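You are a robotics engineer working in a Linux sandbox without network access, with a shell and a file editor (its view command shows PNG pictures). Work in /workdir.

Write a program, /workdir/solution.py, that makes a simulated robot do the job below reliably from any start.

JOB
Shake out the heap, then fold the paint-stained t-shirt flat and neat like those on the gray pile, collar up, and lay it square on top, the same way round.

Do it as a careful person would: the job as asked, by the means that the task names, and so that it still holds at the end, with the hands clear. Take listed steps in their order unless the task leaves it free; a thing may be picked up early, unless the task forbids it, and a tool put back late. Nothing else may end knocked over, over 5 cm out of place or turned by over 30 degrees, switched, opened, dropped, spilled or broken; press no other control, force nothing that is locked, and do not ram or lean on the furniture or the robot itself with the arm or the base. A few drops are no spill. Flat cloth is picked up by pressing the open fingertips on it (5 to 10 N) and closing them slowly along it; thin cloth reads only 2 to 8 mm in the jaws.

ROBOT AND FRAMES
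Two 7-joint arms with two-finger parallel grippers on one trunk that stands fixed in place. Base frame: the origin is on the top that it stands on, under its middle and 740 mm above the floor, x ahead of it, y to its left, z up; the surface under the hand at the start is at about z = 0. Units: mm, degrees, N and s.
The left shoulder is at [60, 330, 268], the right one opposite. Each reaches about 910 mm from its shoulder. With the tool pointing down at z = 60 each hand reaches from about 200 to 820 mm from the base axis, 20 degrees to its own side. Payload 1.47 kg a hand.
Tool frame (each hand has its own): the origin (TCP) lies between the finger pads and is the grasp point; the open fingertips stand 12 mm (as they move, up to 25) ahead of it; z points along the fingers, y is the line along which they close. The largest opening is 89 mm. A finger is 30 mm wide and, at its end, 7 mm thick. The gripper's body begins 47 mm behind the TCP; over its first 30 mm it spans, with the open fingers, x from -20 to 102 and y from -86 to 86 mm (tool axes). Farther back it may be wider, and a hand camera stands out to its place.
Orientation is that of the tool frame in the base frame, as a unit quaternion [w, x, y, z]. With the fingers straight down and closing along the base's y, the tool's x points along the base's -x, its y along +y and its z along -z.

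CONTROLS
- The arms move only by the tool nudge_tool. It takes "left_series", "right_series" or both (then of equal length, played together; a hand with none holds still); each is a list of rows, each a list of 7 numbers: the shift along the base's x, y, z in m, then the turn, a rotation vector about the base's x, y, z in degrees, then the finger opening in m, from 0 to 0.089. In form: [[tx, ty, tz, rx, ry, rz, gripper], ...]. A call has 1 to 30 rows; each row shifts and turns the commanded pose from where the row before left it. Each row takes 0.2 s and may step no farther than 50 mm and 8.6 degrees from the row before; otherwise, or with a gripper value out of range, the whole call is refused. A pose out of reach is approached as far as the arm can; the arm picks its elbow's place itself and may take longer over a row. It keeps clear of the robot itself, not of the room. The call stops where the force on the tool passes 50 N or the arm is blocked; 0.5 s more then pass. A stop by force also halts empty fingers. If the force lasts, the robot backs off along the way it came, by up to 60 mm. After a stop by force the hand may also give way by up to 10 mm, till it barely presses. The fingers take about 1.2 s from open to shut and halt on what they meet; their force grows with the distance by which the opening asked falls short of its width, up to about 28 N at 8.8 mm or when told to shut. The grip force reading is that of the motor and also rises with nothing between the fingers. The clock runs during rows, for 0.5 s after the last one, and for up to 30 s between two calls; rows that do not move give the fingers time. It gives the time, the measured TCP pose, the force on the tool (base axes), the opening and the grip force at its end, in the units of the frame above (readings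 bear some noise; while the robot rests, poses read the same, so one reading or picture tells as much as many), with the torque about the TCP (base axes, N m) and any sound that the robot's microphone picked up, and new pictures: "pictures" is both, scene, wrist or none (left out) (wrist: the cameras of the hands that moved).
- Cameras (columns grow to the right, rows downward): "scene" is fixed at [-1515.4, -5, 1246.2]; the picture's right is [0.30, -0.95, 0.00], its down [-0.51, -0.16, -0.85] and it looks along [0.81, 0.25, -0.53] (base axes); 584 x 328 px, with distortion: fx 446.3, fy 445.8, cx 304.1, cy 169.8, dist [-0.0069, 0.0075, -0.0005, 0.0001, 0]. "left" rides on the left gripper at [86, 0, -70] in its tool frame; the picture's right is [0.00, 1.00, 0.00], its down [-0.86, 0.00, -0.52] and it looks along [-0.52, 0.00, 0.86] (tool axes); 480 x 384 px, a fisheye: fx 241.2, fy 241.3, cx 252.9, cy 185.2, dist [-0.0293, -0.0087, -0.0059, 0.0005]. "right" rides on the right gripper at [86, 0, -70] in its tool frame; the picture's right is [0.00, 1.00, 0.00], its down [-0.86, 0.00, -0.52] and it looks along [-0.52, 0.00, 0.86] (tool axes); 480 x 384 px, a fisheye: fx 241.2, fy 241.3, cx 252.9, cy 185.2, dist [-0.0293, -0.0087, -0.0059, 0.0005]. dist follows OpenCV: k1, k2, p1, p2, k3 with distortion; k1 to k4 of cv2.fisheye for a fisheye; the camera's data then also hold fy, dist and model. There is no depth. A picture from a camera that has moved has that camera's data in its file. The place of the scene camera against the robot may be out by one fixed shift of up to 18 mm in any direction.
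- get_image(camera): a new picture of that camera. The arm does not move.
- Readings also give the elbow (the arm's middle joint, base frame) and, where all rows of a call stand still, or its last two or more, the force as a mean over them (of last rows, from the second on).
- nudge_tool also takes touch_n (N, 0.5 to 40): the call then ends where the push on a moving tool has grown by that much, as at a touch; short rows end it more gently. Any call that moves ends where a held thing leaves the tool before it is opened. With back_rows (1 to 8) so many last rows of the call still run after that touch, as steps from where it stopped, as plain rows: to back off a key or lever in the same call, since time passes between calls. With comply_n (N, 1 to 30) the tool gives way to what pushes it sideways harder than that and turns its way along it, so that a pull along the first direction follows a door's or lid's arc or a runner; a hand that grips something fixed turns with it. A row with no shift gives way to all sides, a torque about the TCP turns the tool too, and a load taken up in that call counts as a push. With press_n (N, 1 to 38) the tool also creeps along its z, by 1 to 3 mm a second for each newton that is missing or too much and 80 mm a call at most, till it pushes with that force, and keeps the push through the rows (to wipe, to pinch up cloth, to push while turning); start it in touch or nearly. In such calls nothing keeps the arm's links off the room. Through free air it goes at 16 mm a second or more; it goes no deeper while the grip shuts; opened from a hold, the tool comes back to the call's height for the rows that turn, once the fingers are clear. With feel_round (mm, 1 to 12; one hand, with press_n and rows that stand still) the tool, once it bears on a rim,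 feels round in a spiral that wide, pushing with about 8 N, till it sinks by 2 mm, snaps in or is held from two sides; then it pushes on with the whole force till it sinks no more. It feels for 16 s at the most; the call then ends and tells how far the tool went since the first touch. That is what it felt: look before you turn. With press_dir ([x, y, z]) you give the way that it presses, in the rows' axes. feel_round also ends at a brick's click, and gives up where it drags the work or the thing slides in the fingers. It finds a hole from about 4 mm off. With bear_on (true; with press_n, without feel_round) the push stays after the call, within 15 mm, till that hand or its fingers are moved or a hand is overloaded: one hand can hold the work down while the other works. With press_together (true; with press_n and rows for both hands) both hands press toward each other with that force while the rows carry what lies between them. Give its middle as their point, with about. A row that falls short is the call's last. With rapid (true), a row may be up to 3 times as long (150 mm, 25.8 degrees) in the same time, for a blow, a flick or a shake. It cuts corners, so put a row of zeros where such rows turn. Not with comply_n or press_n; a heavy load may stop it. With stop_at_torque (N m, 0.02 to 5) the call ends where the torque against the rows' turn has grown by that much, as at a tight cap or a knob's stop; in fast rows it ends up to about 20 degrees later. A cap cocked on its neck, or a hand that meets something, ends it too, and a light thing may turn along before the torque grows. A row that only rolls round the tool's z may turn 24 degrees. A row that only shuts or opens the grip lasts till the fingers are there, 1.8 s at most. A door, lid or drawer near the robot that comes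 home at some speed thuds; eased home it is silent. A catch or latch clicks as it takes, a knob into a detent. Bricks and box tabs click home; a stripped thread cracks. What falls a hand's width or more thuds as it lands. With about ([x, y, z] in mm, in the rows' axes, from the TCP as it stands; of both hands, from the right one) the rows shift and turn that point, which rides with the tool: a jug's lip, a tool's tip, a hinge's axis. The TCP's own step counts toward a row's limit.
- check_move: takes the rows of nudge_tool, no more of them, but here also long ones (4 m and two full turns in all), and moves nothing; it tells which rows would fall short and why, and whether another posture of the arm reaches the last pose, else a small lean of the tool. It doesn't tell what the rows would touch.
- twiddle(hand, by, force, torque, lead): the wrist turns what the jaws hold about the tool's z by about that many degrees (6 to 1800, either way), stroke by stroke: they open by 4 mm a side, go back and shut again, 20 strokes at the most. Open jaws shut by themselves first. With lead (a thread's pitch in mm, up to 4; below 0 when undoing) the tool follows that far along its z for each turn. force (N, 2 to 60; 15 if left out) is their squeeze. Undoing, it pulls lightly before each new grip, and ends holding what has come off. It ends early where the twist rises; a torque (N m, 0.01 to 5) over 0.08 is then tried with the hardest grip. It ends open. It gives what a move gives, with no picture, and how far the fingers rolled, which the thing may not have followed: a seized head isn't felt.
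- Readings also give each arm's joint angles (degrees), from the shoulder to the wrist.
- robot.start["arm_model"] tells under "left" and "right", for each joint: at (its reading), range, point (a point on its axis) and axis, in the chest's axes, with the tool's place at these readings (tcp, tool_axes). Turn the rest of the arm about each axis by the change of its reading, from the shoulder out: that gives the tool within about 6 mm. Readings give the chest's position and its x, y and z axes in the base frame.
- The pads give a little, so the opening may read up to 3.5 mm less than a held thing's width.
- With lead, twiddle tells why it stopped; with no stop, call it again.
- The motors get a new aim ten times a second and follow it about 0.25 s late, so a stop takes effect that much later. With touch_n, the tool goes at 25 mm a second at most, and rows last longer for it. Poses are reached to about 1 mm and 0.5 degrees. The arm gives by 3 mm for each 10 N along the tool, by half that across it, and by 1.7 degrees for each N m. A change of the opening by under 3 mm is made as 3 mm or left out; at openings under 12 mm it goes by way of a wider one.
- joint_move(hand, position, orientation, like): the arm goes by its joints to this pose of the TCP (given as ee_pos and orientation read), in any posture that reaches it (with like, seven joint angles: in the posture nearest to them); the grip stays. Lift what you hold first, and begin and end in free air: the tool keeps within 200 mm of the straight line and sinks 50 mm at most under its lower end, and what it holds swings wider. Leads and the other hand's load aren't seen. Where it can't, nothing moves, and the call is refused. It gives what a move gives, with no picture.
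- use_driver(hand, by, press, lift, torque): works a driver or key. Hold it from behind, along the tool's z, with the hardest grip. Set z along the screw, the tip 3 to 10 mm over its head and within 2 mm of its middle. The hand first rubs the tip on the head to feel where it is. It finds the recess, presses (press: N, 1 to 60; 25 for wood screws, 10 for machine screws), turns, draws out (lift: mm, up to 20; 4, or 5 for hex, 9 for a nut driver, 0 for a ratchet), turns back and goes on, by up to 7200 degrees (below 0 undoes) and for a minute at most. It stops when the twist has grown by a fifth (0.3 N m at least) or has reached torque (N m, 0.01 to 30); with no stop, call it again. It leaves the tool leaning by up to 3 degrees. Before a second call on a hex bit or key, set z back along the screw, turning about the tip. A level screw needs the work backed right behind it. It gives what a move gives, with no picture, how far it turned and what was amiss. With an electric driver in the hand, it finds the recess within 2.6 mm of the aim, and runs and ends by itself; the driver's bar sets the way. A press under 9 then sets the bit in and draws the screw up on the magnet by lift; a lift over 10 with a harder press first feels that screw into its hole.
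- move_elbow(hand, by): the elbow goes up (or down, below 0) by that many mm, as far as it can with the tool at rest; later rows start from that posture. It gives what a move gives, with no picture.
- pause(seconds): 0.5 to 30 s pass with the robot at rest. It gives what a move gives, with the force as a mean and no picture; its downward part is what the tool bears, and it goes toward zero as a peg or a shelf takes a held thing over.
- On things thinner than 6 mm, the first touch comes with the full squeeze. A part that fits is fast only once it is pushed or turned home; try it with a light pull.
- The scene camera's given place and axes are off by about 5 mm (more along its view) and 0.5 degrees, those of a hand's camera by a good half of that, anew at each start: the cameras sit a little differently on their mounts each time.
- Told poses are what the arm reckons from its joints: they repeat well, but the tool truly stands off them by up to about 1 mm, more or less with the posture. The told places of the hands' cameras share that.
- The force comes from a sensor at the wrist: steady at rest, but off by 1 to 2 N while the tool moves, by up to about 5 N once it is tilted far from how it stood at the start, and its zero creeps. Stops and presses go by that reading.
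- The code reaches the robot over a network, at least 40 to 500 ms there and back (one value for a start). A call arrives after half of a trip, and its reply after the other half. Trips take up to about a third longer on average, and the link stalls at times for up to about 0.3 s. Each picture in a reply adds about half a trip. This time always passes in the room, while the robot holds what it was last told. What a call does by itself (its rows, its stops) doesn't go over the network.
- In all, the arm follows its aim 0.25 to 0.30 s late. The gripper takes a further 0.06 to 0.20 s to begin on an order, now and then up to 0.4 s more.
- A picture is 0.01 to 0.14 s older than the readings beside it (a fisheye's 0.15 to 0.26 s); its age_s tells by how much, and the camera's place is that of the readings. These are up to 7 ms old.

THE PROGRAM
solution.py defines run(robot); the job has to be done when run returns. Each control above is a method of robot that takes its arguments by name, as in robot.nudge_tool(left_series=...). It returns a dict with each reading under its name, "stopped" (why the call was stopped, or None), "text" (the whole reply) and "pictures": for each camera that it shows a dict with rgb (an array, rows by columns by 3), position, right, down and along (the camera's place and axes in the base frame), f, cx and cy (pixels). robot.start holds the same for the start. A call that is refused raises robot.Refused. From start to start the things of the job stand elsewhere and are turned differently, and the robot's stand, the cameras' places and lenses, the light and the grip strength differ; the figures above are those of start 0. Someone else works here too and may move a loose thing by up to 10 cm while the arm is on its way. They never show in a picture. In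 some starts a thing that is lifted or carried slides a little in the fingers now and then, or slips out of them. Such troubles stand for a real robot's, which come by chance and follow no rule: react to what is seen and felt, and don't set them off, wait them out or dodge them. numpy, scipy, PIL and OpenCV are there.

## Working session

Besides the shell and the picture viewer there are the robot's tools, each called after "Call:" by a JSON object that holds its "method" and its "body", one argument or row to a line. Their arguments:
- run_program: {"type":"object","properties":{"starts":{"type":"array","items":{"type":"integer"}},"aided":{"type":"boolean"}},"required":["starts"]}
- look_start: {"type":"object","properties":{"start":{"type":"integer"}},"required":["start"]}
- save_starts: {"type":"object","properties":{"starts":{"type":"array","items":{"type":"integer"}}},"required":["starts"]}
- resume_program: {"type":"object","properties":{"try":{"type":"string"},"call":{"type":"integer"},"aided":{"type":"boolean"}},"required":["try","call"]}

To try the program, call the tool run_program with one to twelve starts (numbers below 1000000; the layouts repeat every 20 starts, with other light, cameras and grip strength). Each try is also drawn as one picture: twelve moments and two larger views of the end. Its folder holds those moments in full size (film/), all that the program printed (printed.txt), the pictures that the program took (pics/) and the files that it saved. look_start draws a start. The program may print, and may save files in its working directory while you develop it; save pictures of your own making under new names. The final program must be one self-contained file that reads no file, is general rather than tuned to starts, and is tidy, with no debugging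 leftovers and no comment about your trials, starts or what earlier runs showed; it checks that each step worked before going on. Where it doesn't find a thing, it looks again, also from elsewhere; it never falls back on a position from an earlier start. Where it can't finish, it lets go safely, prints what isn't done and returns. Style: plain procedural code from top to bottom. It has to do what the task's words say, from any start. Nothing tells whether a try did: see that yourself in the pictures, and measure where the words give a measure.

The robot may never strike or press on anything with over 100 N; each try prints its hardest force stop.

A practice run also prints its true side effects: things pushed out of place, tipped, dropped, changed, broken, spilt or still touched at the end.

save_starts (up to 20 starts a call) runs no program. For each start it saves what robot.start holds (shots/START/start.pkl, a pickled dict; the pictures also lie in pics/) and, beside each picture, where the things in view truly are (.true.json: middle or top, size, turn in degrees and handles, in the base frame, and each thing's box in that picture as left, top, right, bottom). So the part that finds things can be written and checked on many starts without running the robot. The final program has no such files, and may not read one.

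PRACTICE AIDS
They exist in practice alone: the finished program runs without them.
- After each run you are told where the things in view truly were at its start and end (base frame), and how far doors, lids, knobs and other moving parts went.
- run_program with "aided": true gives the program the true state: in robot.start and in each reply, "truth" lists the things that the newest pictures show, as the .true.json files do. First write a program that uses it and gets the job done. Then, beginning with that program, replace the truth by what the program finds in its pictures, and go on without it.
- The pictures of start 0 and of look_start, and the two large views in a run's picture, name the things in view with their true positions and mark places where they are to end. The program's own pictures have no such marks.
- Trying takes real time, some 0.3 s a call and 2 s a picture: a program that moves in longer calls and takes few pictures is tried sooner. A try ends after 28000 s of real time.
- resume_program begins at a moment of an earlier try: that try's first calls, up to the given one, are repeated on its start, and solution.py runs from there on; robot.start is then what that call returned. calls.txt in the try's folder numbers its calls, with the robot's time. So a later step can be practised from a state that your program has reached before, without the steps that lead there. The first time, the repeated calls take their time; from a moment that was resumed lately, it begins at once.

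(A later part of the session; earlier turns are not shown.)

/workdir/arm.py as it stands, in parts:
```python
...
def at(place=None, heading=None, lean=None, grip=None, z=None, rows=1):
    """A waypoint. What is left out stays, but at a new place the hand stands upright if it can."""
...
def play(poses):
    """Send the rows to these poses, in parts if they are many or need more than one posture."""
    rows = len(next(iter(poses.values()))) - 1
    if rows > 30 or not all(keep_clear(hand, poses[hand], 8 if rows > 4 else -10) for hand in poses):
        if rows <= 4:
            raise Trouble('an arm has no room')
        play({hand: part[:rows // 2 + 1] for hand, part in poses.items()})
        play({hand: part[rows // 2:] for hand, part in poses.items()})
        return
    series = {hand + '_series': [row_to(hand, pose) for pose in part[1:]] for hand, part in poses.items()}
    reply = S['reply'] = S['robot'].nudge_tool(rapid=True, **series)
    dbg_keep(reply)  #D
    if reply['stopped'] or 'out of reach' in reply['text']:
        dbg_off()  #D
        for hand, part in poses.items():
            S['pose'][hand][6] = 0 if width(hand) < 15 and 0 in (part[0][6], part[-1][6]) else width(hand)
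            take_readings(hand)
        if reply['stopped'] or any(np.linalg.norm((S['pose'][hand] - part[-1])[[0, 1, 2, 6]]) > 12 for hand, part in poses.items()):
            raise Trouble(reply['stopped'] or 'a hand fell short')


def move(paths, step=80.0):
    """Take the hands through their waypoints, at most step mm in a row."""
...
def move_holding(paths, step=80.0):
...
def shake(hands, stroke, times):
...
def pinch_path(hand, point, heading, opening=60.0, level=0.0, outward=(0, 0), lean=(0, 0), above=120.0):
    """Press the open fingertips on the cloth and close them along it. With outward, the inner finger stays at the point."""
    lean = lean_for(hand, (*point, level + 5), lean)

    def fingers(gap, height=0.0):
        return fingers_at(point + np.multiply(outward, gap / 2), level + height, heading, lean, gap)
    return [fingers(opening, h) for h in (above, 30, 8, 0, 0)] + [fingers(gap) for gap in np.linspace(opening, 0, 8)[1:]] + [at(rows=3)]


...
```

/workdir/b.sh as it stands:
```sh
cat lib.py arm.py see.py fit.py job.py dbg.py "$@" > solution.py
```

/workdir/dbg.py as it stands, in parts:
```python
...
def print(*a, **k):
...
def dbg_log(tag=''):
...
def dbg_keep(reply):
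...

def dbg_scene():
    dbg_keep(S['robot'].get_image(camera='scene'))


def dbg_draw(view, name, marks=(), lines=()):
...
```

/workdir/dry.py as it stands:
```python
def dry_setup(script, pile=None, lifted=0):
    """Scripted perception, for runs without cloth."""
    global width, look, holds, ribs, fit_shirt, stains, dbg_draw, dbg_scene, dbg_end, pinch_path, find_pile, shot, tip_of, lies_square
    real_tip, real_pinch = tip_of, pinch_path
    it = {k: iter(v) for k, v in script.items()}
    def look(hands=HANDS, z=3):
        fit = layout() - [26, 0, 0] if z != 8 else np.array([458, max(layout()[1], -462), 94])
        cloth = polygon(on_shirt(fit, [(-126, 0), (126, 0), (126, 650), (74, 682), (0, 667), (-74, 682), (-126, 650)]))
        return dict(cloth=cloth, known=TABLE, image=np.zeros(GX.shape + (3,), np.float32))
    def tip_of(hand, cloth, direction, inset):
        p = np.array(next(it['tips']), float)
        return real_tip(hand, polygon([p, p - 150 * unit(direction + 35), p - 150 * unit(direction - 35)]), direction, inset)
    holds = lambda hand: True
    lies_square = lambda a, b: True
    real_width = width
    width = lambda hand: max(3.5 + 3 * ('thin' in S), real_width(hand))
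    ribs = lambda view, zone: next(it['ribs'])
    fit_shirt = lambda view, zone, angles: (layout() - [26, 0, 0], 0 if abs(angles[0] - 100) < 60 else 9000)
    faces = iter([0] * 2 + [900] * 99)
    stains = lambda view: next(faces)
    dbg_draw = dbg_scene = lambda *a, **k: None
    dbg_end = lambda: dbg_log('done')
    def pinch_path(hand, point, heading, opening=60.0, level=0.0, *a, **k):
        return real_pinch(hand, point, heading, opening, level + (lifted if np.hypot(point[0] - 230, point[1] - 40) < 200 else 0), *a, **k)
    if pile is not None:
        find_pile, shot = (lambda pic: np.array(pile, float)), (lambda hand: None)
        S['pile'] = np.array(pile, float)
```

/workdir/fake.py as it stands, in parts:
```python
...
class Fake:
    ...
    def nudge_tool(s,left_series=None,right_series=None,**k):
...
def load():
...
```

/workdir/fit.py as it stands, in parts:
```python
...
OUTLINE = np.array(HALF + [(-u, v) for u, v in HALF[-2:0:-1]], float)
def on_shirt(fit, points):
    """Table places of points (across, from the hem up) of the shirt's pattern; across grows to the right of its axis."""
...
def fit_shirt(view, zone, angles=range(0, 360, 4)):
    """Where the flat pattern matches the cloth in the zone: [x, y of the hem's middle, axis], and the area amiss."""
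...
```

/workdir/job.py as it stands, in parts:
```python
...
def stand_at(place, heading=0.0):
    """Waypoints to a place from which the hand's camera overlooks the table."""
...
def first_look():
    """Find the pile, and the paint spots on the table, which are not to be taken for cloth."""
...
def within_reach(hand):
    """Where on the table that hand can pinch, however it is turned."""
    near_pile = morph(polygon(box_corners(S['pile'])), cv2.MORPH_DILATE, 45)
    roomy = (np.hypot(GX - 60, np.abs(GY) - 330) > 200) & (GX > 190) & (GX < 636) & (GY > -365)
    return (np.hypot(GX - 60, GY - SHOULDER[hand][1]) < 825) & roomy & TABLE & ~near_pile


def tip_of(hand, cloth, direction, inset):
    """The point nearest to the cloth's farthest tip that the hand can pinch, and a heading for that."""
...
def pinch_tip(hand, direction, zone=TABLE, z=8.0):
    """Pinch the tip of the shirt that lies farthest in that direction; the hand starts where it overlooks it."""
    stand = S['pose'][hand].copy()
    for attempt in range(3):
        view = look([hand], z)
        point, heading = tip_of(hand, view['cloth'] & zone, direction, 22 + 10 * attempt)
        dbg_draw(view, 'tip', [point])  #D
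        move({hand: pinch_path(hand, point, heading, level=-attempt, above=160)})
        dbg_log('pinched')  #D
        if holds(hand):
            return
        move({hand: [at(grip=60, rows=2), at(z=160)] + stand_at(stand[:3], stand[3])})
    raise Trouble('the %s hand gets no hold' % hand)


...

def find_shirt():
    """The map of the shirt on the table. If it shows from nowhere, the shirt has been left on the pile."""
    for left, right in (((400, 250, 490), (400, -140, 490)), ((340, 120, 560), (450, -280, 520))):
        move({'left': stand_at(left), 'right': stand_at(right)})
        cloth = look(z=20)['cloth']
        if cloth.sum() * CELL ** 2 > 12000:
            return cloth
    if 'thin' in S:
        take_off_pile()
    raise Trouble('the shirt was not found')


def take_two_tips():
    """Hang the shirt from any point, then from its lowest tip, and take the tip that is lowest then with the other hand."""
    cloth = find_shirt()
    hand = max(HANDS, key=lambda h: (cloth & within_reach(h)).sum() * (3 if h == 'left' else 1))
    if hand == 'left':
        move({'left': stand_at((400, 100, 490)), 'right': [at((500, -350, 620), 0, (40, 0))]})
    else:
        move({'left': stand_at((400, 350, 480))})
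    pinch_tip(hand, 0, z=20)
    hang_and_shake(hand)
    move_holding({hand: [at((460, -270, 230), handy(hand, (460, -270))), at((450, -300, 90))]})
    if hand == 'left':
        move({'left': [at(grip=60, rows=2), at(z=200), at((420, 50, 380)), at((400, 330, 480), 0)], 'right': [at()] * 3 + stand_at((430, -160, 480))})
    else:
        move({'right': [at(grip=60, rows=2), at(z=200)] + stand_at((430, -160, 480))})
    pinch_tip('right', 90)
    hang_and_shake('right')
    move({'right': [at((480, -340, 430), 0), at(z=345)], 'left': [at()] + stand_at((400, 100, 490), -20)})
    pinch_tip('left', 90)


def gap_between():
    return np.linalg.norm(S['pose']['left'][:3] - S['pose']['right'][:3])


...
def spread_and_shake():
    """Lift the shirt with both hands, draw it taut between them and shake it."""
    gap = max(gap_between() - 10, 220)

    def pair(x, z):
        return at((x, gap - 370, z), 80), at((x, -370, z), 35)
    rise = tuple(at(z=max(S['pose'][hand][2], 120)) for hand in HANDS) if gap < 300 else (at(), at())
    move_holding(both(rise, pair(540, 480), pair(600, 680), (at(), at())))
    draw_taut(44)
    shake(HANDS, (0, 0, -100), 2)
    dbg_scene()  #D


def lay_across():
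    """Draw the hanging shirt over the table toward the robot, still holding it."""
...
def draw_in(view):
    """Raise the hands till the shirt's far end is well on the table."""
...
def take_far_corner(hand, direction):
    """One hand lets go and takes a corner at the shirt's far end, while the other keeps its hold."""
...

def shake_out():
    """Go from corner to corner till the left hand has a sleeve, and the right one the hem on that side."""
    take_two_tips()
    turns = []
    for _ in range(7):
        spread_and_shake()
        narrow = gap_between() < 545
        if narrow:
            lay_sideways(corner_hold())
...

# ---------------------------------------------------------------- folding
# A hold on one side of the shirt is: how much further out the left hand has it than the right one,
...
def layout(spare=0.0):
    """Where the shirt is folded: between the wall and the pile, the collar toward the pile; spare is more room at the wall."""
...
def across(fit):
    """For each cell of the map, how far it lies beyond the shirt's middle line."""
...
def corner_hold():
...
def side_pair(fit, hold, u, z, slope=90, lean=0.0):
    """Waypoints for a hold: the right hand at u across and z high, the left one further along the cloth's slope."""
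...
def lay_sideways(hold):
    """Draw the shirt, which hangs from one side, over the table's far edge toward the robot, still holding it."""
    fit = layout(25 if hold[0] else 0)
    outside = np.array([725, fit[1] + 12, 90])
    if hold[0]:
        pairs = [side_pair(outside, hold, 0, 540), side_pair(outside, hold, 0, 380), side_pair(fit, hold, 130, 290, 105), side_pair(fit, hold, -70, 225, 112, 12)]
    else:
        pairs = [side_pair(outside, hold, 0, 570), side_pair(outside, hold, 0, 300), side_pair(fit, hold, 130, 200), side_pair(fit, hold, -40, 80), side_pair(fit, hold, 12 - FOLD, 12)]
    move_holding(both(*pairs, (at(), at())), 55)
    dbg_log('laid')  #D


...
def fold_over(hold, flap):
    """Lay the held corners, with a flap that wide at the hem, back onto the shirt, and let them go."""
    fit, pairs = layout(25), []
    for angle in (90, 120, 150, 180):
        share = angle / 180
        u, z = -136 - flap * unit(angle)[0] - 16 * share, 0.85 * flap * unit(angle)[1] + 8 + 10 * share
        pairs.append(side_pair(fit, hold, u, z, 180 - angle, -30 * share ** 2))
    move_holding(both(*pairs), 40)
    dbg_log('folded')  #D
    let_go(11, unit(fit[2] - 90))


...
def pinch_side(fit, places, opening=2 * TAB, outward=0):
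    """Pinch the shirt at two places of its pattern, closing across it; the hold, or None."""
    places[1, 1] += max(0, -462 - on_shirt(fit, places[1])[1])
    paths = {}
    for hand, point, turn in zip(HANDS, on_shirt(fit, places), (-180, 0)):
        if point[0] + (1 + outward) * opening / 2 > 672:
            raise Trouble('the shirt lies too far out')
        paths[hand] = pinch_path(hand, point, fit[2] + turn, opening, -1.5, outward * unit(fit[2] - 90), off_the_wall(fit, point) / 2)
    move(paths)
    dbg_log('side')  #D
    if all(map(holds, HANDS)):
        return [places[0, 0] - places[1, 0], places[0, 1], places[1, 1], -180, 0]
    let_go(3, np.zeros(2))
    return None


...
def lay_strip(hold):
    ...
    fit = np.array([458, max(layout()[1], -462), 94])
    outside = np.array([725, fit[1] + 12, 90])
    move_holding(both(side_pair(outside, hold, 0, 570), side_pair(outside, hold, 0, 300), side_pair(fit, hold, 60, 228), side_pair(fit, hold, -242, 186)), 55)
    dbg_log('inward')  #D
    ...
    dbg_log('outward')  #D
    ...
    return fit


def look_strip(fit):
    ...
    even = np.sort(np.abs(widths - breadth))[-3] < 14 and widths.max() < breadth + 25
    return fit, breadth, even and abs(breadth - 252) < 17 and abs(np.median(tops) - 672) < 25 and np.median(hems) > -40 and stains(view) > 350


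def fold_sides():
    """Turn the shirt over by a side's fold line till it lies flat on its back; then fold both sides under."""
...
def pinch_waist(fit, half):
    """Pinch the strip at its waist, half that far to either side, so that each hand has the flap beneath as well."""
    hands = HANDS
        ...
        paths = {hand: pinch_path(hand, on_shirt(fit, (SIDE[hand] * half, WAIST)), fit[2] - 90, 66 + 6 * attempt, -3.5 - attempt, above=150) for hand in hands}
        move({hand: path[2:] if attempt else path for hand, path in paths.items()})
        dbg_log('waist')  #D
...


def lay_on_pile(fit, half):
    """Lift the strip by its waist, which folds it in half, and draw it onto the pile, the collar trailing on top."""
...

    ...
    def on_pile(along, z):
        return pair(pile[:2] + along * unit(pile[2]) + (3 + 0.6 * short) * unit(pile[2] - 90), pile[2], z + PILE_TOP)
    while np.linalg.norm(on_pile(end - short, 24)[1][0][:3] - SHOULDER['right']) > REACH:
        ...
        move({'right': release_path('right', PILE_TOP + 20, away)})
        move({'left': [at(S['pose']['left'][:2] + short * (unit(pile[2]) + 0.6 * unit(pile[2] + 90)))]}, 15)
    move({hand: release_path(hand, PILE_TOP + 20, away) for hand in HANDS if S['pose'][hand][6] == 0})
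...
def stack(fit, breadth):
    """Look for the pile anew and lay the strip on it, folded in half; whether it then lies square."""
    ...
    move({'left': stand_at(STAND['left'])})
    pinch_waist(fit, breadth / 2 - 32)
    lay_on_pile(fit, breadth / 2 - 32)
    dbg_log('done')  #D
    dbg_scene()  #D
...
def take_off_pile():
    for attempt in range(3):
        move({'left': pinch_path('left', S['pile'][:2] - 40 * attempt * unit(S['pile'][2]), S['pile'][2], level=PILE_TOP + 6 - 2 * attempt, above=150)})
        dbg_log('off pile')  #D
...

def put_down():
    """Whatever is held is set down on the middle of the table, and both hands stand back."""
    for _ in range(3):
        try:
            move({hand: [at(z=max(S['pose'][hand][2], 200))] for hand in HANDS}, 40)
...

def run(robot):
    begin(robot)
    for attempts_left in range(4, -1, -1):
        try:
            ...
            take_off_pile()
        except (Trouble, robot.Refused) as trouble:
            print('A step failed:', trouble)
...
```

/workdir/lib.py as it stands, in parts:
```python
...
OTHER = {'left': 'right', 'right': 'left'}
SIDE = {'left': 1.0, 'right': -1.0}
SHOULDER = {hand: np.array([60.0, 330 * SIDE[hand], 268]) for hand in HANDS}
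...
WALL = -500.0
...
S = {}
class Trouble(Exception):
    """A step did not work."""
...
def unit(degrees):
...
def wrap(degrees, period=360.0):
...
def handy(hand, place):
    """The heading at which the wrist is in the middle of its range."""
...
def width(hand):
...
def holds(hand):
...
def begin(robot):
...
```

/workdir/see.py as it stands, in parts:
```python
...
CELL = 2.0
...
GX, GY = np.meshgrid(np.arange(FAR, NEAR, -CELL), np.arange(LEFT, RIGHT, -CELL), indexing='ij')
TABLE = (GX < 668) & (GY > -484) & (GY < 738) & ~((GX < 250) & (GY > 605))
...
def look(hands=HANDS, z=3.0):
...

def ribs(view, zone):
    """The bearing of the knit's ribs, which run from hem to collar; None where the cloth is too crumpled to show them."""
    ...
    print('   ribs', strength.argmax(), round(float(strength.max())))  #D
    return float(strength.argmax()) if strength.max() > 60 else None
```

```bash
cd /workdir && python - <<'E'
import re
def sub(f,a,b,n=1):
    s=open(f).read(); assert s.count(a)>=1,(f,a); assert n!=1 or s.count(a)==1,(f,a,s.count(a)); open(f,'w').write(s.replace(a,b))
def cut(f,start,end,new):
    s=open(f).read(); i=s.index(start); j=s.index(end,i); open(f,'w').write(s[:i]+new+s[j:])

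sub('arm.py',"""    reply = S['reply'] = S['robot'].nudge_tool(rapid=True, **series)
    dbg_keep(reply)  #D
    if reply['stopped'] or 'out of reach' in reply['text']:
""","""    try:
        reply = S['reply'] = S['robot'].nudge_tool(rapid=True, **series)
        astray = reply['stopped'] or 'out of reach' in reply['text']
    except S['robot'].Refused:
        print('   REFUSED', traceback.format_exc()[-200:])  #D
        reply = S['reply'] = S['robot'].pause(seconds=0.5)
        astray = True
    dbg_keep(reply)  #D
    if astray:
""")
sub('arm.py',"""    return [fingers(opening, h) for h in (above, 30, 8, 0, 0)] + [fingers(gap) for gap in np.linspace(opening, 0, 8)[1:]] + [at(rows=3)]
""","""    return [fingers(opening, h) for h in (above, 30, 8, 0, 0)] + [fingers(gap) for gap in (*np.linspace(opening, 16, 6)[1:], 0)]


def pinch(paths):
    \"\"\"Follow these pinch paths, and give the fingers time till they squeeze.\"\"\"
    move({hand: path[:-1] for hand, path in paths.items()})
    dbg_log('   nearly')  #D
    for _ in range(3):
        move({hand: [path[-1], at()] for hand, path in paths.items()})
        dbg_log('   shut')  #D
        if all(S['reply'][hand + '_finger_force'] > 8 or not holds(hand) for hand in paths):
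            return
""")
sub('see.py',"def ribs(view, zone):","def ribs(view, zone, least=60):")
sub('see.py',"strength.max() > 60 else","strength.max() > least else")

sub('job.py',"""    return (np.hypot(GX - 60, GY - SHOULDER[hand][1]) < 825) & roomy & TABLE & ~near_pile
""","""    x, y, z = S['pose'][OTHER[hand]][:3]
    apart = (np.hypot(GX - x, GY - y) > 220) | (z > 450)
    return (np.hypot(GX - 60, GY - SHOULDER[hand][1]) < 825) & roomy & apart & TABLE & ~near_pile
""")
cut('job.py',"    for attempt in range(3):\n        view = look([hand], z)","def find_shirt","""    for inset, opening, level, thickest in ((22, 60, 0, 22), (32, 44, -1, 22), (14, 44, -2, 44)):
        view = look([hand], z)
        point, heading = tip_of(hand, view['cloth'] & zone, direction, inset)
        dbg_draw(view, 'tip', [point])  #D
        pinch({hand: pinch_path(hand, point, heading, opening, level, above=160)})
        if holds(hand) and width(hand) < thickest:
            return
        move({hand: [at(grip=60, rows=2), at(z=160)] + stand_at(stand[:3], stand[3])})
    raise Trouble('the %s hand gets no hold' % hand)


def hang_and_shake(hand):
    move_holding({hand: [at(z=130), at((440, 60, 540), -35 * SIDE[hand]), at((450, 165, 830))]})
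    shake([hand], (0, -60, -80), 2)


def draw_out():
    \"\"\"The right hand shakes the shirt and draws it toward the wall; how far from that hand its lowest tip then lies.\"\"\"
    hang_and_shake('right')
    move_holding({'right': [at((450, 150, 680)), at((440, -200, 330)), at((430, -410, 310), 40, (0, -10))]})
    move({'left': stand_at((410, 110, 490), -20)})
    view = look(['left'], 8)
    dbg_draw(view, 'drawn')  #D
    print('   drawn', GY[view['cloth']].max(initial=WALL) - S['pose']['right'][1])  #D
    return GY[view['cloth']].max(initial=WALL) - S['pose']['right'][1]


""")
cut('job.py',"def take_two_tips","def gap_between","""def take_two_tips():
    \"\"\"Hang the shirt from any point, then from its lowest tip till it hangs at full length, and take the lower end too.\"\"\"
    aside, watch = stand_at((380, 460, 490)), stand_at((430, -160, 480))
    cloth = find_shirt()
    if 3 * (cloth & within_reach('left')).sum() > (cloth & within_reach('right')).sum():
        move({'left': stand_at((400, 100, 490)), 'right': [at((500, -350, 620), 0, (40, 0))]})
        pinch_tip('left', 0, z=20)
        hang_and_shake('left')
        move_holding({'left': [at((450, 150, 600)), at((445, -170, 260), -52), at((440, -330, 220)), at(z=90)]})
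        move({'left': [at(grip=60, rows=2), at(z=200), at((420, 50, 380))] + aside, 'right': [at()] * 3 + watch})
    else:
        move({'left': aside})
        pinch_tip('right', 0, z=20)
        draw_out()
    for least in (440, 420, 380, 300):
        if holds('right'):
            move({'left': aside, 'right': [at((440, -350, 100)), at(grip=60, rows=2), at(z=200)] + watch})
        pinch_tip('right', 90)
        if draw_out() > least:
            return pinch_tip('left', 90)
    raise Trouble('the shirt does not hang out')


""")
sub('job.py',"gap = max(gap_between() - 10, 220)","gap = max(gap_between() - 10, 300)")
sub('job.py',"if gap < 300 else (at(), at())","if gap < 330 else (at(), at())")
cut('job.py',"def shake_out","# ---------------------------------------------------------------- folding","""def lies_open(view):
    \"\"\"Whether the half of the shirt that is away from the hands lies spread out, the collar toward the pile.\"\"\"
    zone = across(layout()) > 90
    if (view['cloth'] & zone).sum() * CELL ** 2 < 45000:
        return False
    (fit, amiss), (_, reverse) = (fit_shirt(view, zone, turn + np.arange(80, 111, 3)) for turn in (0, 180))
    print('   held fit', np.round(fit), amiss, reverse)  #D
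    dbg_draw(view, 'held', lines=[on_shirt(fit, OUTLINE)])  #D
    return amiss < min(4000, reverse) and np.linalg.norm(fit[:2] - layout()[:2]) < 180


def shake_out():
    \"\"\"Go from corner to corner till the left hand has a sleeve, and the right one the hem on that side.

    Hem corners are under 430 mm apart, the corners of one side under 545; between the sleeves the ribs run straight ahead.
    \"\"\"
    take_two_tips()
    misses = 0
    for rounds_left in range(4, -1, -1):
        spread_and_shake()
        gap = gap_between()
        narrow = gap < 545
        if narrow:
            lay_sideways(corner_hold())
        else:
            lay_across()
        view = look()
        if narrow and gap > 430 and lies_open(view):
            return fold_over(corner_hold(), 70)
        dbg_draw(view, 'laid')  #D
        misses += narrow
        if misses > 2 or not rounds_left:
            break
        axis = ribs(view, GX > 400, 35)
        draw_in(view)
        if gap > 430 and axis is not None and abs(wrap(axis - 10 * narrow, 180)) < 14:
            print('   turn right', round(gap))  #D
            take_far_corner('right', -50)
        else:
            print('   turn left', round(gap))  #D
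            take_far_corner('left', 50 * narrow)
    raise Trouble('the shirt does not open out')


""")
sub('job.py',"layout(25 if hold[0] else 0)","layout(65 if hold[0] else 0)")
sub('job.py',"fit, pairs = layout(25), []","fit, pairs = layout(65), []")
sub('job.py',"max(0, -462 - on_shirt","max(0, -440 - on_shirt")
sub('job.py',"""    move(paths)
    dbg_log('side')  #D
""","""    pinch(paths)
""")
sub('job.py',"side_pair(fit, hold, -242, 186)","side_pair(fit, hold, -236, 186)")
sub('job.py',"abs(breadth - 252) < 17","abs(breadth - 256) < 17")
sub('job.py',"        move({hand: path[2:] if attempt else path for hand, path in paths.items()})","        pinch({hand: path[2:] if attempt else path for hand, path in paths.items()})")
sub('job.py',"(3 + 0.6 * short)","(3 + 0.3 * short)")
sub('job.py',"unit(pile[2]) + 0.6 * unit(pile[2] + 90)","unit(pile[2]) + 0.5 * unit(pile[2] + 90)")
sub('job.py',"""    pinch_waist(fit, breadth / 2 - 32)
    lay_on_pile(fit, breadth / 2 - 32)
""","""    half = 84.0
    half = dbg_half()  #D
    pinch_waist(fit, half)
    lay_on_pile(fit, half)
""")
sub('job.py',"        move({'left': pinch_path('left', S['pile'][:2]","        pinch({'left': pinch_path('left', S['pile'][:2]")
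cut('job.py',"    for attempts_left in range(4, -1, -1):","        except (Trouble, robot.Refused) as trouble","""    for attempts_left in range(9, -1, -1):
        try:
            first_look()
            shake_out()
            if stack(*fold_sides()):
                return
            print('The shirt does not lie square on the pile.')
            if not attempts_left or S['reply']['t'] > PATIENCE:
                break
            take_off_pile()
""")
sub('job.py',"""        put_down()
    print('Not done""","""        put_down()
        if S['reply']['t'] > PATIENCE:
            break
    print('Not done""")
sub('job.py',"def run(robot):","PATIENCE = 900.0\n\n\ndef run(robot):")
sub('dbg.py',"def dbg_scene():","""def dbg_half():
    S['stacks'] = S.get('stacks', 0) + 1
    half = (76.0, 84.0, 92.0)[(int(abs(S['robot'].start['left_ee_pos'][0]) * 10) + S['stacks']) % 3]
    print('   half', half)
    return half


def dbg_scene():""")
E
sh b.sh && python -c "import solution" && grep -h "pinched\|^side\|^waist" runs/023_start28/out.txt runs/023_start30/out.txt | cut -c1-170
```

```text
pinched #9 t=15.8 wall=263 | l [350, 22, 0] w=8.7 ff=26 F=[-1.7, 0.0, 16.0] | r [500, -350, 620] w=88.7 ff=0 F=[-0.6, 0.2, 1.1]
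pinched #15 t=40.0 wall=707 | l [400, 330, 480] w=59.7 ff=0 F=[0.0, 0.0, -0.3] | r [430, -12, 0] w=8.4 ff=3 F=[0.8, 0.4, 5.5]
pinched #21 t=56.8 wall=973 | l [546, -60, 0] w=4.1 ff=25 F=[-0.5, -0.5, 3.9] | r [480, -340, 345] w=3.5 ff=21 F=[-0.1, 0.0, -0.2]
pinched #36 t=86.0 wall=1555 | l [568, -104, 0] w=3.5 ff=18 F=[-0.9, -0.8, 2.9] | r [330, -370, 150] w=3.5 ff=21 F=[0.1, 0.3, -0.3]
side #51 t=121.5 wall=2196 | l [409, 181, -1] w=8.4 ff=3 F=[-0.1, -0.8, 8.0] | r [424, -408, -1] w=8.7 ff=4 F=[1.3, -0.2, 7.5]
side #66 t=156.0 wall=2751 | l [391, 229, -1] w=6.1 ff=6 F=[-0.4, -0.5, 9.3] | r [521, -371, -1] w=4.1 ff=28 F=[-0.2, -0.1, 6.2]
side #79 t=187.9 wall=3277 | l [382, 229, -1] w=4.3 ff=19 F=[0.6, -1.6, 9.0] | r [505, -371, -1] w=8.4 ff=4 F=[-1.9, 0.3, 8.7]
waist #95 t=223.6 wall=3748 | l [534, -103, -3] w=6.4 ff=17 F=[-0.7, 2.6, 10.1] | r [331, -117, -3] w=7.5 ff=22 F=[0.6, -1.6, 14.5]
pinched #119 t=279.1 wall=5596 | l [492, -88, 0] w=8.1 ff=18 F=[-0.8, -0.6, 11.6] | r [500, -350, 620] w=88.7 ff=0 F=[-0.5, 0.0, 1.7]
pinched #9 t=15.5 wall=256 | l [344, 68, 0] w=11.5 ff=25 F=[-2.0, -3.2, 15.8] | r [500, -350, 620] w=88.8 ff=0 F=[-0.2, 0.6, -0.1]
pinched #15 t=40.3 wall=711 | l [400, 330, 480] w=59.6 ff=0 F=[0.0, 0.2, -0.1] | r [430, -70, 0] w=7.6 ff=5 F=[0.2, -1.2, 5.7]
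pinched #21 t=62.6 wall=1114 | l [454, -82, 0] w=6.9 ff=5 F=[-1.8, -0.9, 8.8] | r [480, -340, 345] w=3.9 ff=28 F=[0.2, 0.1, -0.4]
pinched #36 t=96.7 wall=1867 | l [488, -76, 0] w=6.9 ff=3 F=[-0.3, -0.9, 4.0] | r [330, -370, 150] w=3.9 ff=28 F=[0.5, 0.6, -0.4]
side #50 t=135.2 wall=2505 | l [437, 121, -1] w=3.9 ff=28 F=[-1.1, 1.0, 8.4] | r [434, -438, 0] w=7.1 ff=4 F=[1.4, -0.4, 11.2]
side #66 t=176.4 wall=3244 | l [401, 221, -1] w=6.0 ff=4 F=[-0.1, -1.2, 8.9] | r [492, -373, -1] w=6.9 ff=6 F=[-0.6, 0.0, 9.7]
side #79 t=210.4 wall=3710 | l [399, 225, -1] w=6.9 ff=5 F=[-0.8, -0.7, 12.5] | r [504, -378, -1] w=6.9 ff=5 F=[0.1, 0.2, 8.9]
waist #95 t=247.0 wall=4783 | l [529, -96, -3] w=8.5 ff=25 F=[0.2, -0.8, 10.4] | r [334, -107, -3] w=6.9 ff=21 F=[-1.2, 2.2, 18.0]
```

```bash
cd /workdir && cat > f5.py <<'E'
import fake, numpy as np, sys, json
sol=fake.load(); S=sol.S; st=int(sys.argv[1])
F=fake.Fake(sol,st)
T=json.load(open('shots/%d/pics/000_scene.true.json'%st))['things']; t=max((t for t in T if 'folded' in t['name']),key=lambda t:t['centre'][2])
sol.begin(F)
sol.dry_setup(dict(tips=[(360,60),(440,130),(470,20),(450,140),(590,-280),(620,-80),(600,100)],ribs=[3,45,102]+[102]*9,stains=[900,0]),[*t['centre'][:2],t['yaw']-90,366,286])
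sol.move({'left': sol.stand_at((400,330,490)), 'right': sol.stand_at((400, -100, 490))})
F.say=True if len(sys.argv)>2 else 2
sol.dbg_log=lambda t='':None
tauts=iter([650,700,400,500]); sp=sol.spread_and_shake
def sp2(): F.taut=next(tauts); sp()
sol.spread_and_shake=sp2
ds=iter([300,500]); do=sol.draw_out
def do2(): do(); return next(ds)
sol.draw_out=do2
sol.lies_open=lambda v:True
sol.shake_out()
print('T',F.t)
E
sh b.sh dry.py && export OMP_NUM_THREADS=1 && timeout 300 python f5.py 5 v 2>&1 | cut -c1-170 | grep -v "^gap"
```

```text
t=3.5 rows=14 l [398, 330, 502] miss=0 v=12 r [398, -100, 502] miss=0 v=14 (6, 6) arms=176 wall=52 mast=259 base=184 cramp=390 j7=35 
t=4.6 rows=2 l [398, 250, 502] miss=0 v=10 r [398, -140, 502] miss=0 v=5 (5, 5) arms=205 wall=50 mast=259 base=279 cramp=511 j7=147 
t=6.3 rows=5 l [398, 100, 502] miss=0 v=5 r [492, -350, 629] miss=0 v=7 (5, 5) arms=222 wall=18 mast=259 base=288 cramp=517 j7=142 
t=10.0 rows=15 l [334, 60, 25] miss=0 v=14 (5, 5) arms=317 wall=18 mast=224 base=194 cramp=309 j7=147 
t=11.1 rows=2 l [334, 60, 25] miss=0 v=0 (3, 0) arms=376 wall=18 mast=240 base=194 cramp=309 j7=161 
t=12.2 rows=2 l [334, 60, 25] miss=0 v=0 (3, 0) arms=376 wall=18 mast=240 base=194 cramp=309 j7=161 
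t=13.3 rows=2 l [334, 60, 25] miss=0 v=0 (3, 0) arms=376 wall=18 mast=240 base=194 cramp=309 j7=161 
t=16.6 rows=13 l [427, 172, 836] miss=0 v=16 (6, 5) arms=279 wall=18 mast=243 base=197 cramp=316 j7=164 
t=19.1 rows=9 l [427, 172, 836] miss=0 v=21 (5, 5) arms=357 wall=18 mast=256 base=373 cramp=509 j7=164 
t=22.8 rows=15 l [434, -319, 111] miss=0 v=12 (3, 7) arms=170 wall=18 mast=216 base=229 cramp=535 j7=153 
t=26.9 rows=17 l [378, 460, 502] miss=0 v=11 r [428, -160, 492] miss=0 v=4 (3, 7) arms=189 wall=18 mast=215 base=223 cramp=488 j7=151 
t=30.8 rows=16 l [378, 460, 502] miss=0 v=0 r [428, -160, 492] miss=0 v=15 (5, 5) arms=438 wall=24 mast=259 base=197 cramp=318 j7=151 
t=34.7 rows=16 r [442, 104, 25] miss=0 v=11 (7, 3) arms=287 wall=56 mast=247 base=275 cramp=493 j7=154 
t=35.8 rows=2 r [442, 104, 25] miss=0 v=0 (0, 1) arms=331 wall=128 mast=247 base=275 cramp=504 j7=158 
t=36.9 rows=2 r [442, 104, 25] miss=0 v=0 (0, 1) arms=331 wall=128 mast=247 base=275 cramp=504 j7=158 
t=38.0 rows=2 r [442, 104, 25] miss=0 v=0 (0, 1) arms=331 wall=128 mast=247 base=275 cramp=504 j7=158 
t=41.5 rows=14 r [436, 145, 825] miss=0 v=13 (5, 6) arms=265 wall=77 mast=250 base=275 cramp=508 j7=158 
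t=44.0 rows=9 r [436, 145, 825] miss=0 v=89 (1, 5) arms=279 wall=82 mast=250 base=275 cramp=511 j7=88 
   swivel right 15 [-1. 63.] joint j1 1 err 0.0
t=48.8 rows=13 r [430, -406, 335] miss=0 v=15 (5, 7) arms=250 wall=58 mast=234 base=275 cramp=427 j7=128 
t=50.7 rows=6 l [408, 111, 502] miss=0 v=7 (5, 1) arms=319 wall=58 mast=241 base=263 cramp=427 j7=128 
   drawn 666.0
t=54.4 rows=15 l [378, 460, 502] miss=0 v=7 r [428, -160, 492] miss=0 v=14 (5, 1) arms=385 wall=43 mast=221 base=199 cramp=320 j7=129 
t=58.1 rows=15 r [472, -6, 25] miss=0 v=13 (0, 5) arms=391 wall=87 mast=230 base=275 cramp=454 j7=157 
t=59.2 rows=2 r [472, -6, 25] miss=0 v=0 (0, 1) arms=427 wall=106 mast=259 base=275 cramp=454 j7=157 
t=60.3 rows=2 r [472, -6, 25] miss=0 v=0 (0, 1) arms=427 wall=106 mast=259 base=275 cramp=454 j7=157 
t=61.4 rows=2 r [472, -6, 25] miss=0 v=0 (0, 1) arms=427 wall=106 mast=259 base=275 cramp=454 j7=157 
t=64.9 rows=14 r [436, 145, 825] miss=0 v=23 (1, 5) arms=279 wall=94 mast=227 base=275 cramp=457 j7=157 
t=67.4 rows=9 r [436, 145, 825] miss=0 v=96 (1, 5) arms=279 wall=90 mast=227 base=275 cramp=511 j7=97 
t=70.7 rows=13 r [430, -406, 335] miss=0 v=15 (5, 7) arms=250 wall=58 mast=239 base=275 cramp=427 j7=128 
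t=72.6 rows=6 l [408, 111, 502] miss=0 v=7 (5, 1) arms=320 wall=58 mast=246 base=263 cramp=427 j7=128 
   drawn 666.0
t=76.3 rows=15 l [452, 114, 25] miss=0 v=12 (5, 1) arms=332 wall=58 mast=246 base=257 cramp=372 j7=128 
t=77.4 rows=2 l [452, 114, 25] miss=0 v=0 (3, 6) arms=431 wall=58 mast=246 base=257 cramp=372 j7=128 
t=78.5 rows=2 l [452, 114, 25] miss=0 v=0 (3, 6) arms=431 wall=58 mast=246 base=257 cramp=372 j7=128 
t=79.6 rows=2 l [452, 114, 25] miss=0 v=0 (3, 6) arms=431 wall=58 mast=246 base=257 cramp=372 j7=128 
t=83.5 rows=16 l [580, 234, 694] miss=0 v=12 r [580, -368, 694] miss=0 v=10 (3, 6) arms=425 wall=38 mast=246 base=254 cramp=371 j7=82 
t=84.4 rows=1 l [580, 276, 694] miss=0 v=4 (1, 0) arms=524 wall=46 mast=259 base=440 cramp=574 j7=91 
t=85.3 rows=1 l [580, 318, 694] miss=0 v=4 (0, 0) arms=527 wall=46 mast=259 base=440 cramp=575 j7=95 
t=86.2 rows=1 l [580, 297, 694] miss=0 v=2 (1, 0) arms=525 wall=46 mast=259 base=440 cramp=575 j7=93 
t=88.7 rows=9 l [580, 297, 694] miss=0 v=27 r [580, -368, 694] miss=0 v=27 (1, 0) arms=513 wall=47 mast=245 base=356 cramp=489 j7=93 
t=91.8 rows=12 l [296, 295, 265] miss=0 v=16 r [326, -370, 265] miss=0 v=15 (1, 0) arms=483 wall=22 mast=196 base=108 cramp=257 j7=90 
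Traceback (most recent call last):
  File "/workdir/f5.py", line 17, in <module>
    sol.shake_out()
    ~~~~~~~~~~~~~^^
  File "/workdir/solution.py", line 752, in shake_out
    axis = ribs(view, GX > 400, 35)
TypeError: dry_setup.<locals>.<lambda>() takes 2 positional arguments but 3 were given
```

```bash
cd /workdir && sed -i 's/ribs = lambda view, zone:/ribs = lambda view, zone, least=0:/' dry.py && sh b.sh dry.py && cat > t15.py <<'E'
import fake, numpy as np, sys, json
sol=fake.load(); S=sol.S; sol.holds=lambda h:True
for place,head in (((450,165,830),35),((450,140,830),35),((420,150,830),35),((450,150,800),35),((450,165,830),70),((450,165,830),10),((450,150,860),35)):
  for p0 in ((440,104),(480,-100)):
    F=fake.Fake(sol,5); sol.begin(F); F.say=False
    sol.move({'left': sol.stand_at((380,460,490)), 'right': sol.stand_at((430, -160, 480))})
    sol.move({'right':sol.pinch_path('right',np.array(p0,float),sol.handy('right',p0))})
    sol.move({'right':[sol.at(z=130), sol.at((440, 60, 540), head), sol.at(place)]})
    print(place,head,np.round(S['pose']['right']),np.round(F.q['right']))
    F.say=True
    sol.shake(['right'],(0,-60,-80),2); print(np.round(F.q['right']))
E
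OMP_NUM_THREADS=1 timeout 300 python t15.py 2>&1 | cut -c1-150
```

```text
(450, 165, 830) 35 [450. 165. 830.  35.  60.  82.   0.] [26.  1. 29. 78. 17. -1.  1.]
t=13.6 rows=9 r [436, 145, 825] miss=0 v=90 (1, 7) arms=284 wall=82 mast=248 base=275 cramp=512 j7=89 
[35.  1. 19. 78. 18. -1.  0.]
(450, 165, 830) 35 [450. 165. 830.  35.  60.  82.   0.] [28.  1. 26. 78. 17. -1.  1.]
t=13.4 rows=9 r [436, 145, 825] miss=0 v=89 (1, 7) arms=284 wall=82 mast=250 base=275 cramp=512 j7=88 
[38.  1. 17. 78. 18. -1.  0.]
(450, 140, 830) 35 [450. 140. 830.  35.  58.  78.   0.] [24. -3. 26. 78. 21.  9. -0.]
t=13.4 rows=9 r [435, 120, 827] miss=0 v=47 (1, 7) arms=304 wall=57 mast=254 base=275 cramp=512 j7=128 
[20. -3. 30. 78. 22.  9. -1.]
(450, 140, 830) 35 [450. 140. 830.  35.  58.  78.   0.] [26. -3. 24. 78. 20.  9.  0.]
t=13.2 rows=9 r [435, 120, 827] miss=0 v=46 (1, 7) arms=304 wall=56 mast=256 base=275 cramp=511 j7=129 
[22. -3. 28. 78. 21.  9. -1.]
(420, 150, 830) 35 [420. 150. 830.  35.  60.  72.   0.] [17. -6. 33. 79.  1. 12. 18.]
t=13.4 rows=9 r [404, 131, 828] miss=0 v=32 (1, 7) arms=281 wall=51 mast=241 base=275 cramp=489 j7=158 
[ 9. -7. 40. 79.  4. 12. 16.]
(420, 150, 830) 35 [420. 150. 830.  35.  60.  72.   0.] [19. -6. 31. 79. -0. 12. 19.]
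t=13.2 rows=9 r [404, 131, 828] miss=0 v=31 (1, 7) arms=281 wall=50 mast=243 base=275 cramp=488 j7=157 
[12. -6. 38. 79.  3. 12. 17.]
(450, 150, 800) 35 [450. 150. 800.  35.  52.  72.   0.] [23. -4. 27. 78. 17. 16.  4.]
t=13.4 rows=9 r [435, 130, 800] miss=0 v=37 (1, 7) arms=290 wall=57 mast=250 base=275 cramp=502 j7=144 
[17. -4. 32. 78. 18. 17.  4.]
(450, 150, 800) 35 [450. 150. 800.  35.  52.  72.   0.] [25. -4. 25. 78. 17. 16.  5.]
t=13.2 rows=9 r [435, 130, 800] miss=0 v=36 (1, 7) arms=290 wall=55 mast=252 base=275 cramp=501 j7=145 
[19. -4. 30. 78. 18. 16.  4.]
(450, 165, 830) 70 [450. 165. 830.  70.  60.  82.   0.] [ 24.   1.  30.  78.  17.  -1. -33.]
t=13.6 rows=9 r [436, 145, 825] miss=0 v=90 (1, 5) arms=276 wall=82 mast=247 base=275 cramp=512 j7=55 
[ 33.   1.  21.  78.  18.  -1. -34.]
(450, 165, 830) 70 [450. 165. 830.  70.  60.  82.   0.] [ 30.   1.  25.  78.  17.  -1. -34.]
t=13.4 rows=9 r [436, 145, 825] miss=0 v=89 (1, 5) arms=276 wall=81 mast=251 base=275 cramp=512 j7=53 
[ 40.   1.  15.  78.  19.  -1. -35.]
(450, 165, 830) 10 [450. 165. 830.  10.  60.  82.   0.] [27.  1. 28. 78. 17. -1. 26.]
t=13.6 rows=9 r [436, 145, 825] miss=0 v=89 (1, 7) arms=284 wall=82 mast=249 base=275 cramp=512 j7=114 
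[36.  1. 18. 78. 18. -1. 25.]
(450, 165, 830) 10 [450. 165. 830.  10.  60.  82.   0.] [27.  1. 28. 78. 17. -1. 26.]
t=13.4 rows=9 r [436, 145, 825] miss=0 v=89 (1, 7) arms=284 wall=82 mast=249 base=275 cramp=512 j7=114 
[36.  1. 18. 78. 18. -1. 25.]
(450, 150, 860) 35 [450. 150. 860.  35.  68.  88.   0.] [ 29.   4.  29.  75.  30. -10. -16.]
t=13.6 rows=9 r [436, 131, 851] miss=6 v=117 (1, 5) arms=297 wall=57 mast=210 base=275 cramp=512 j7=10   <<<<
[-66. -11. 114.  65.  84.   0. -56.]
(450, 150, 860) 35 [450. 150. 860.  35.  68.  88.   0.] [ 31.   4.  28.  75.  31. -10. -16.]
t=13.4 rows=9 r [436, 131, 851] miss=6 v=117 (1, 5) arms=297 wall=57 mast=210 base=275 cramp=512 j7=10   <<<<
[-65. -11. 113.  65.  84.   0. -56.]
```

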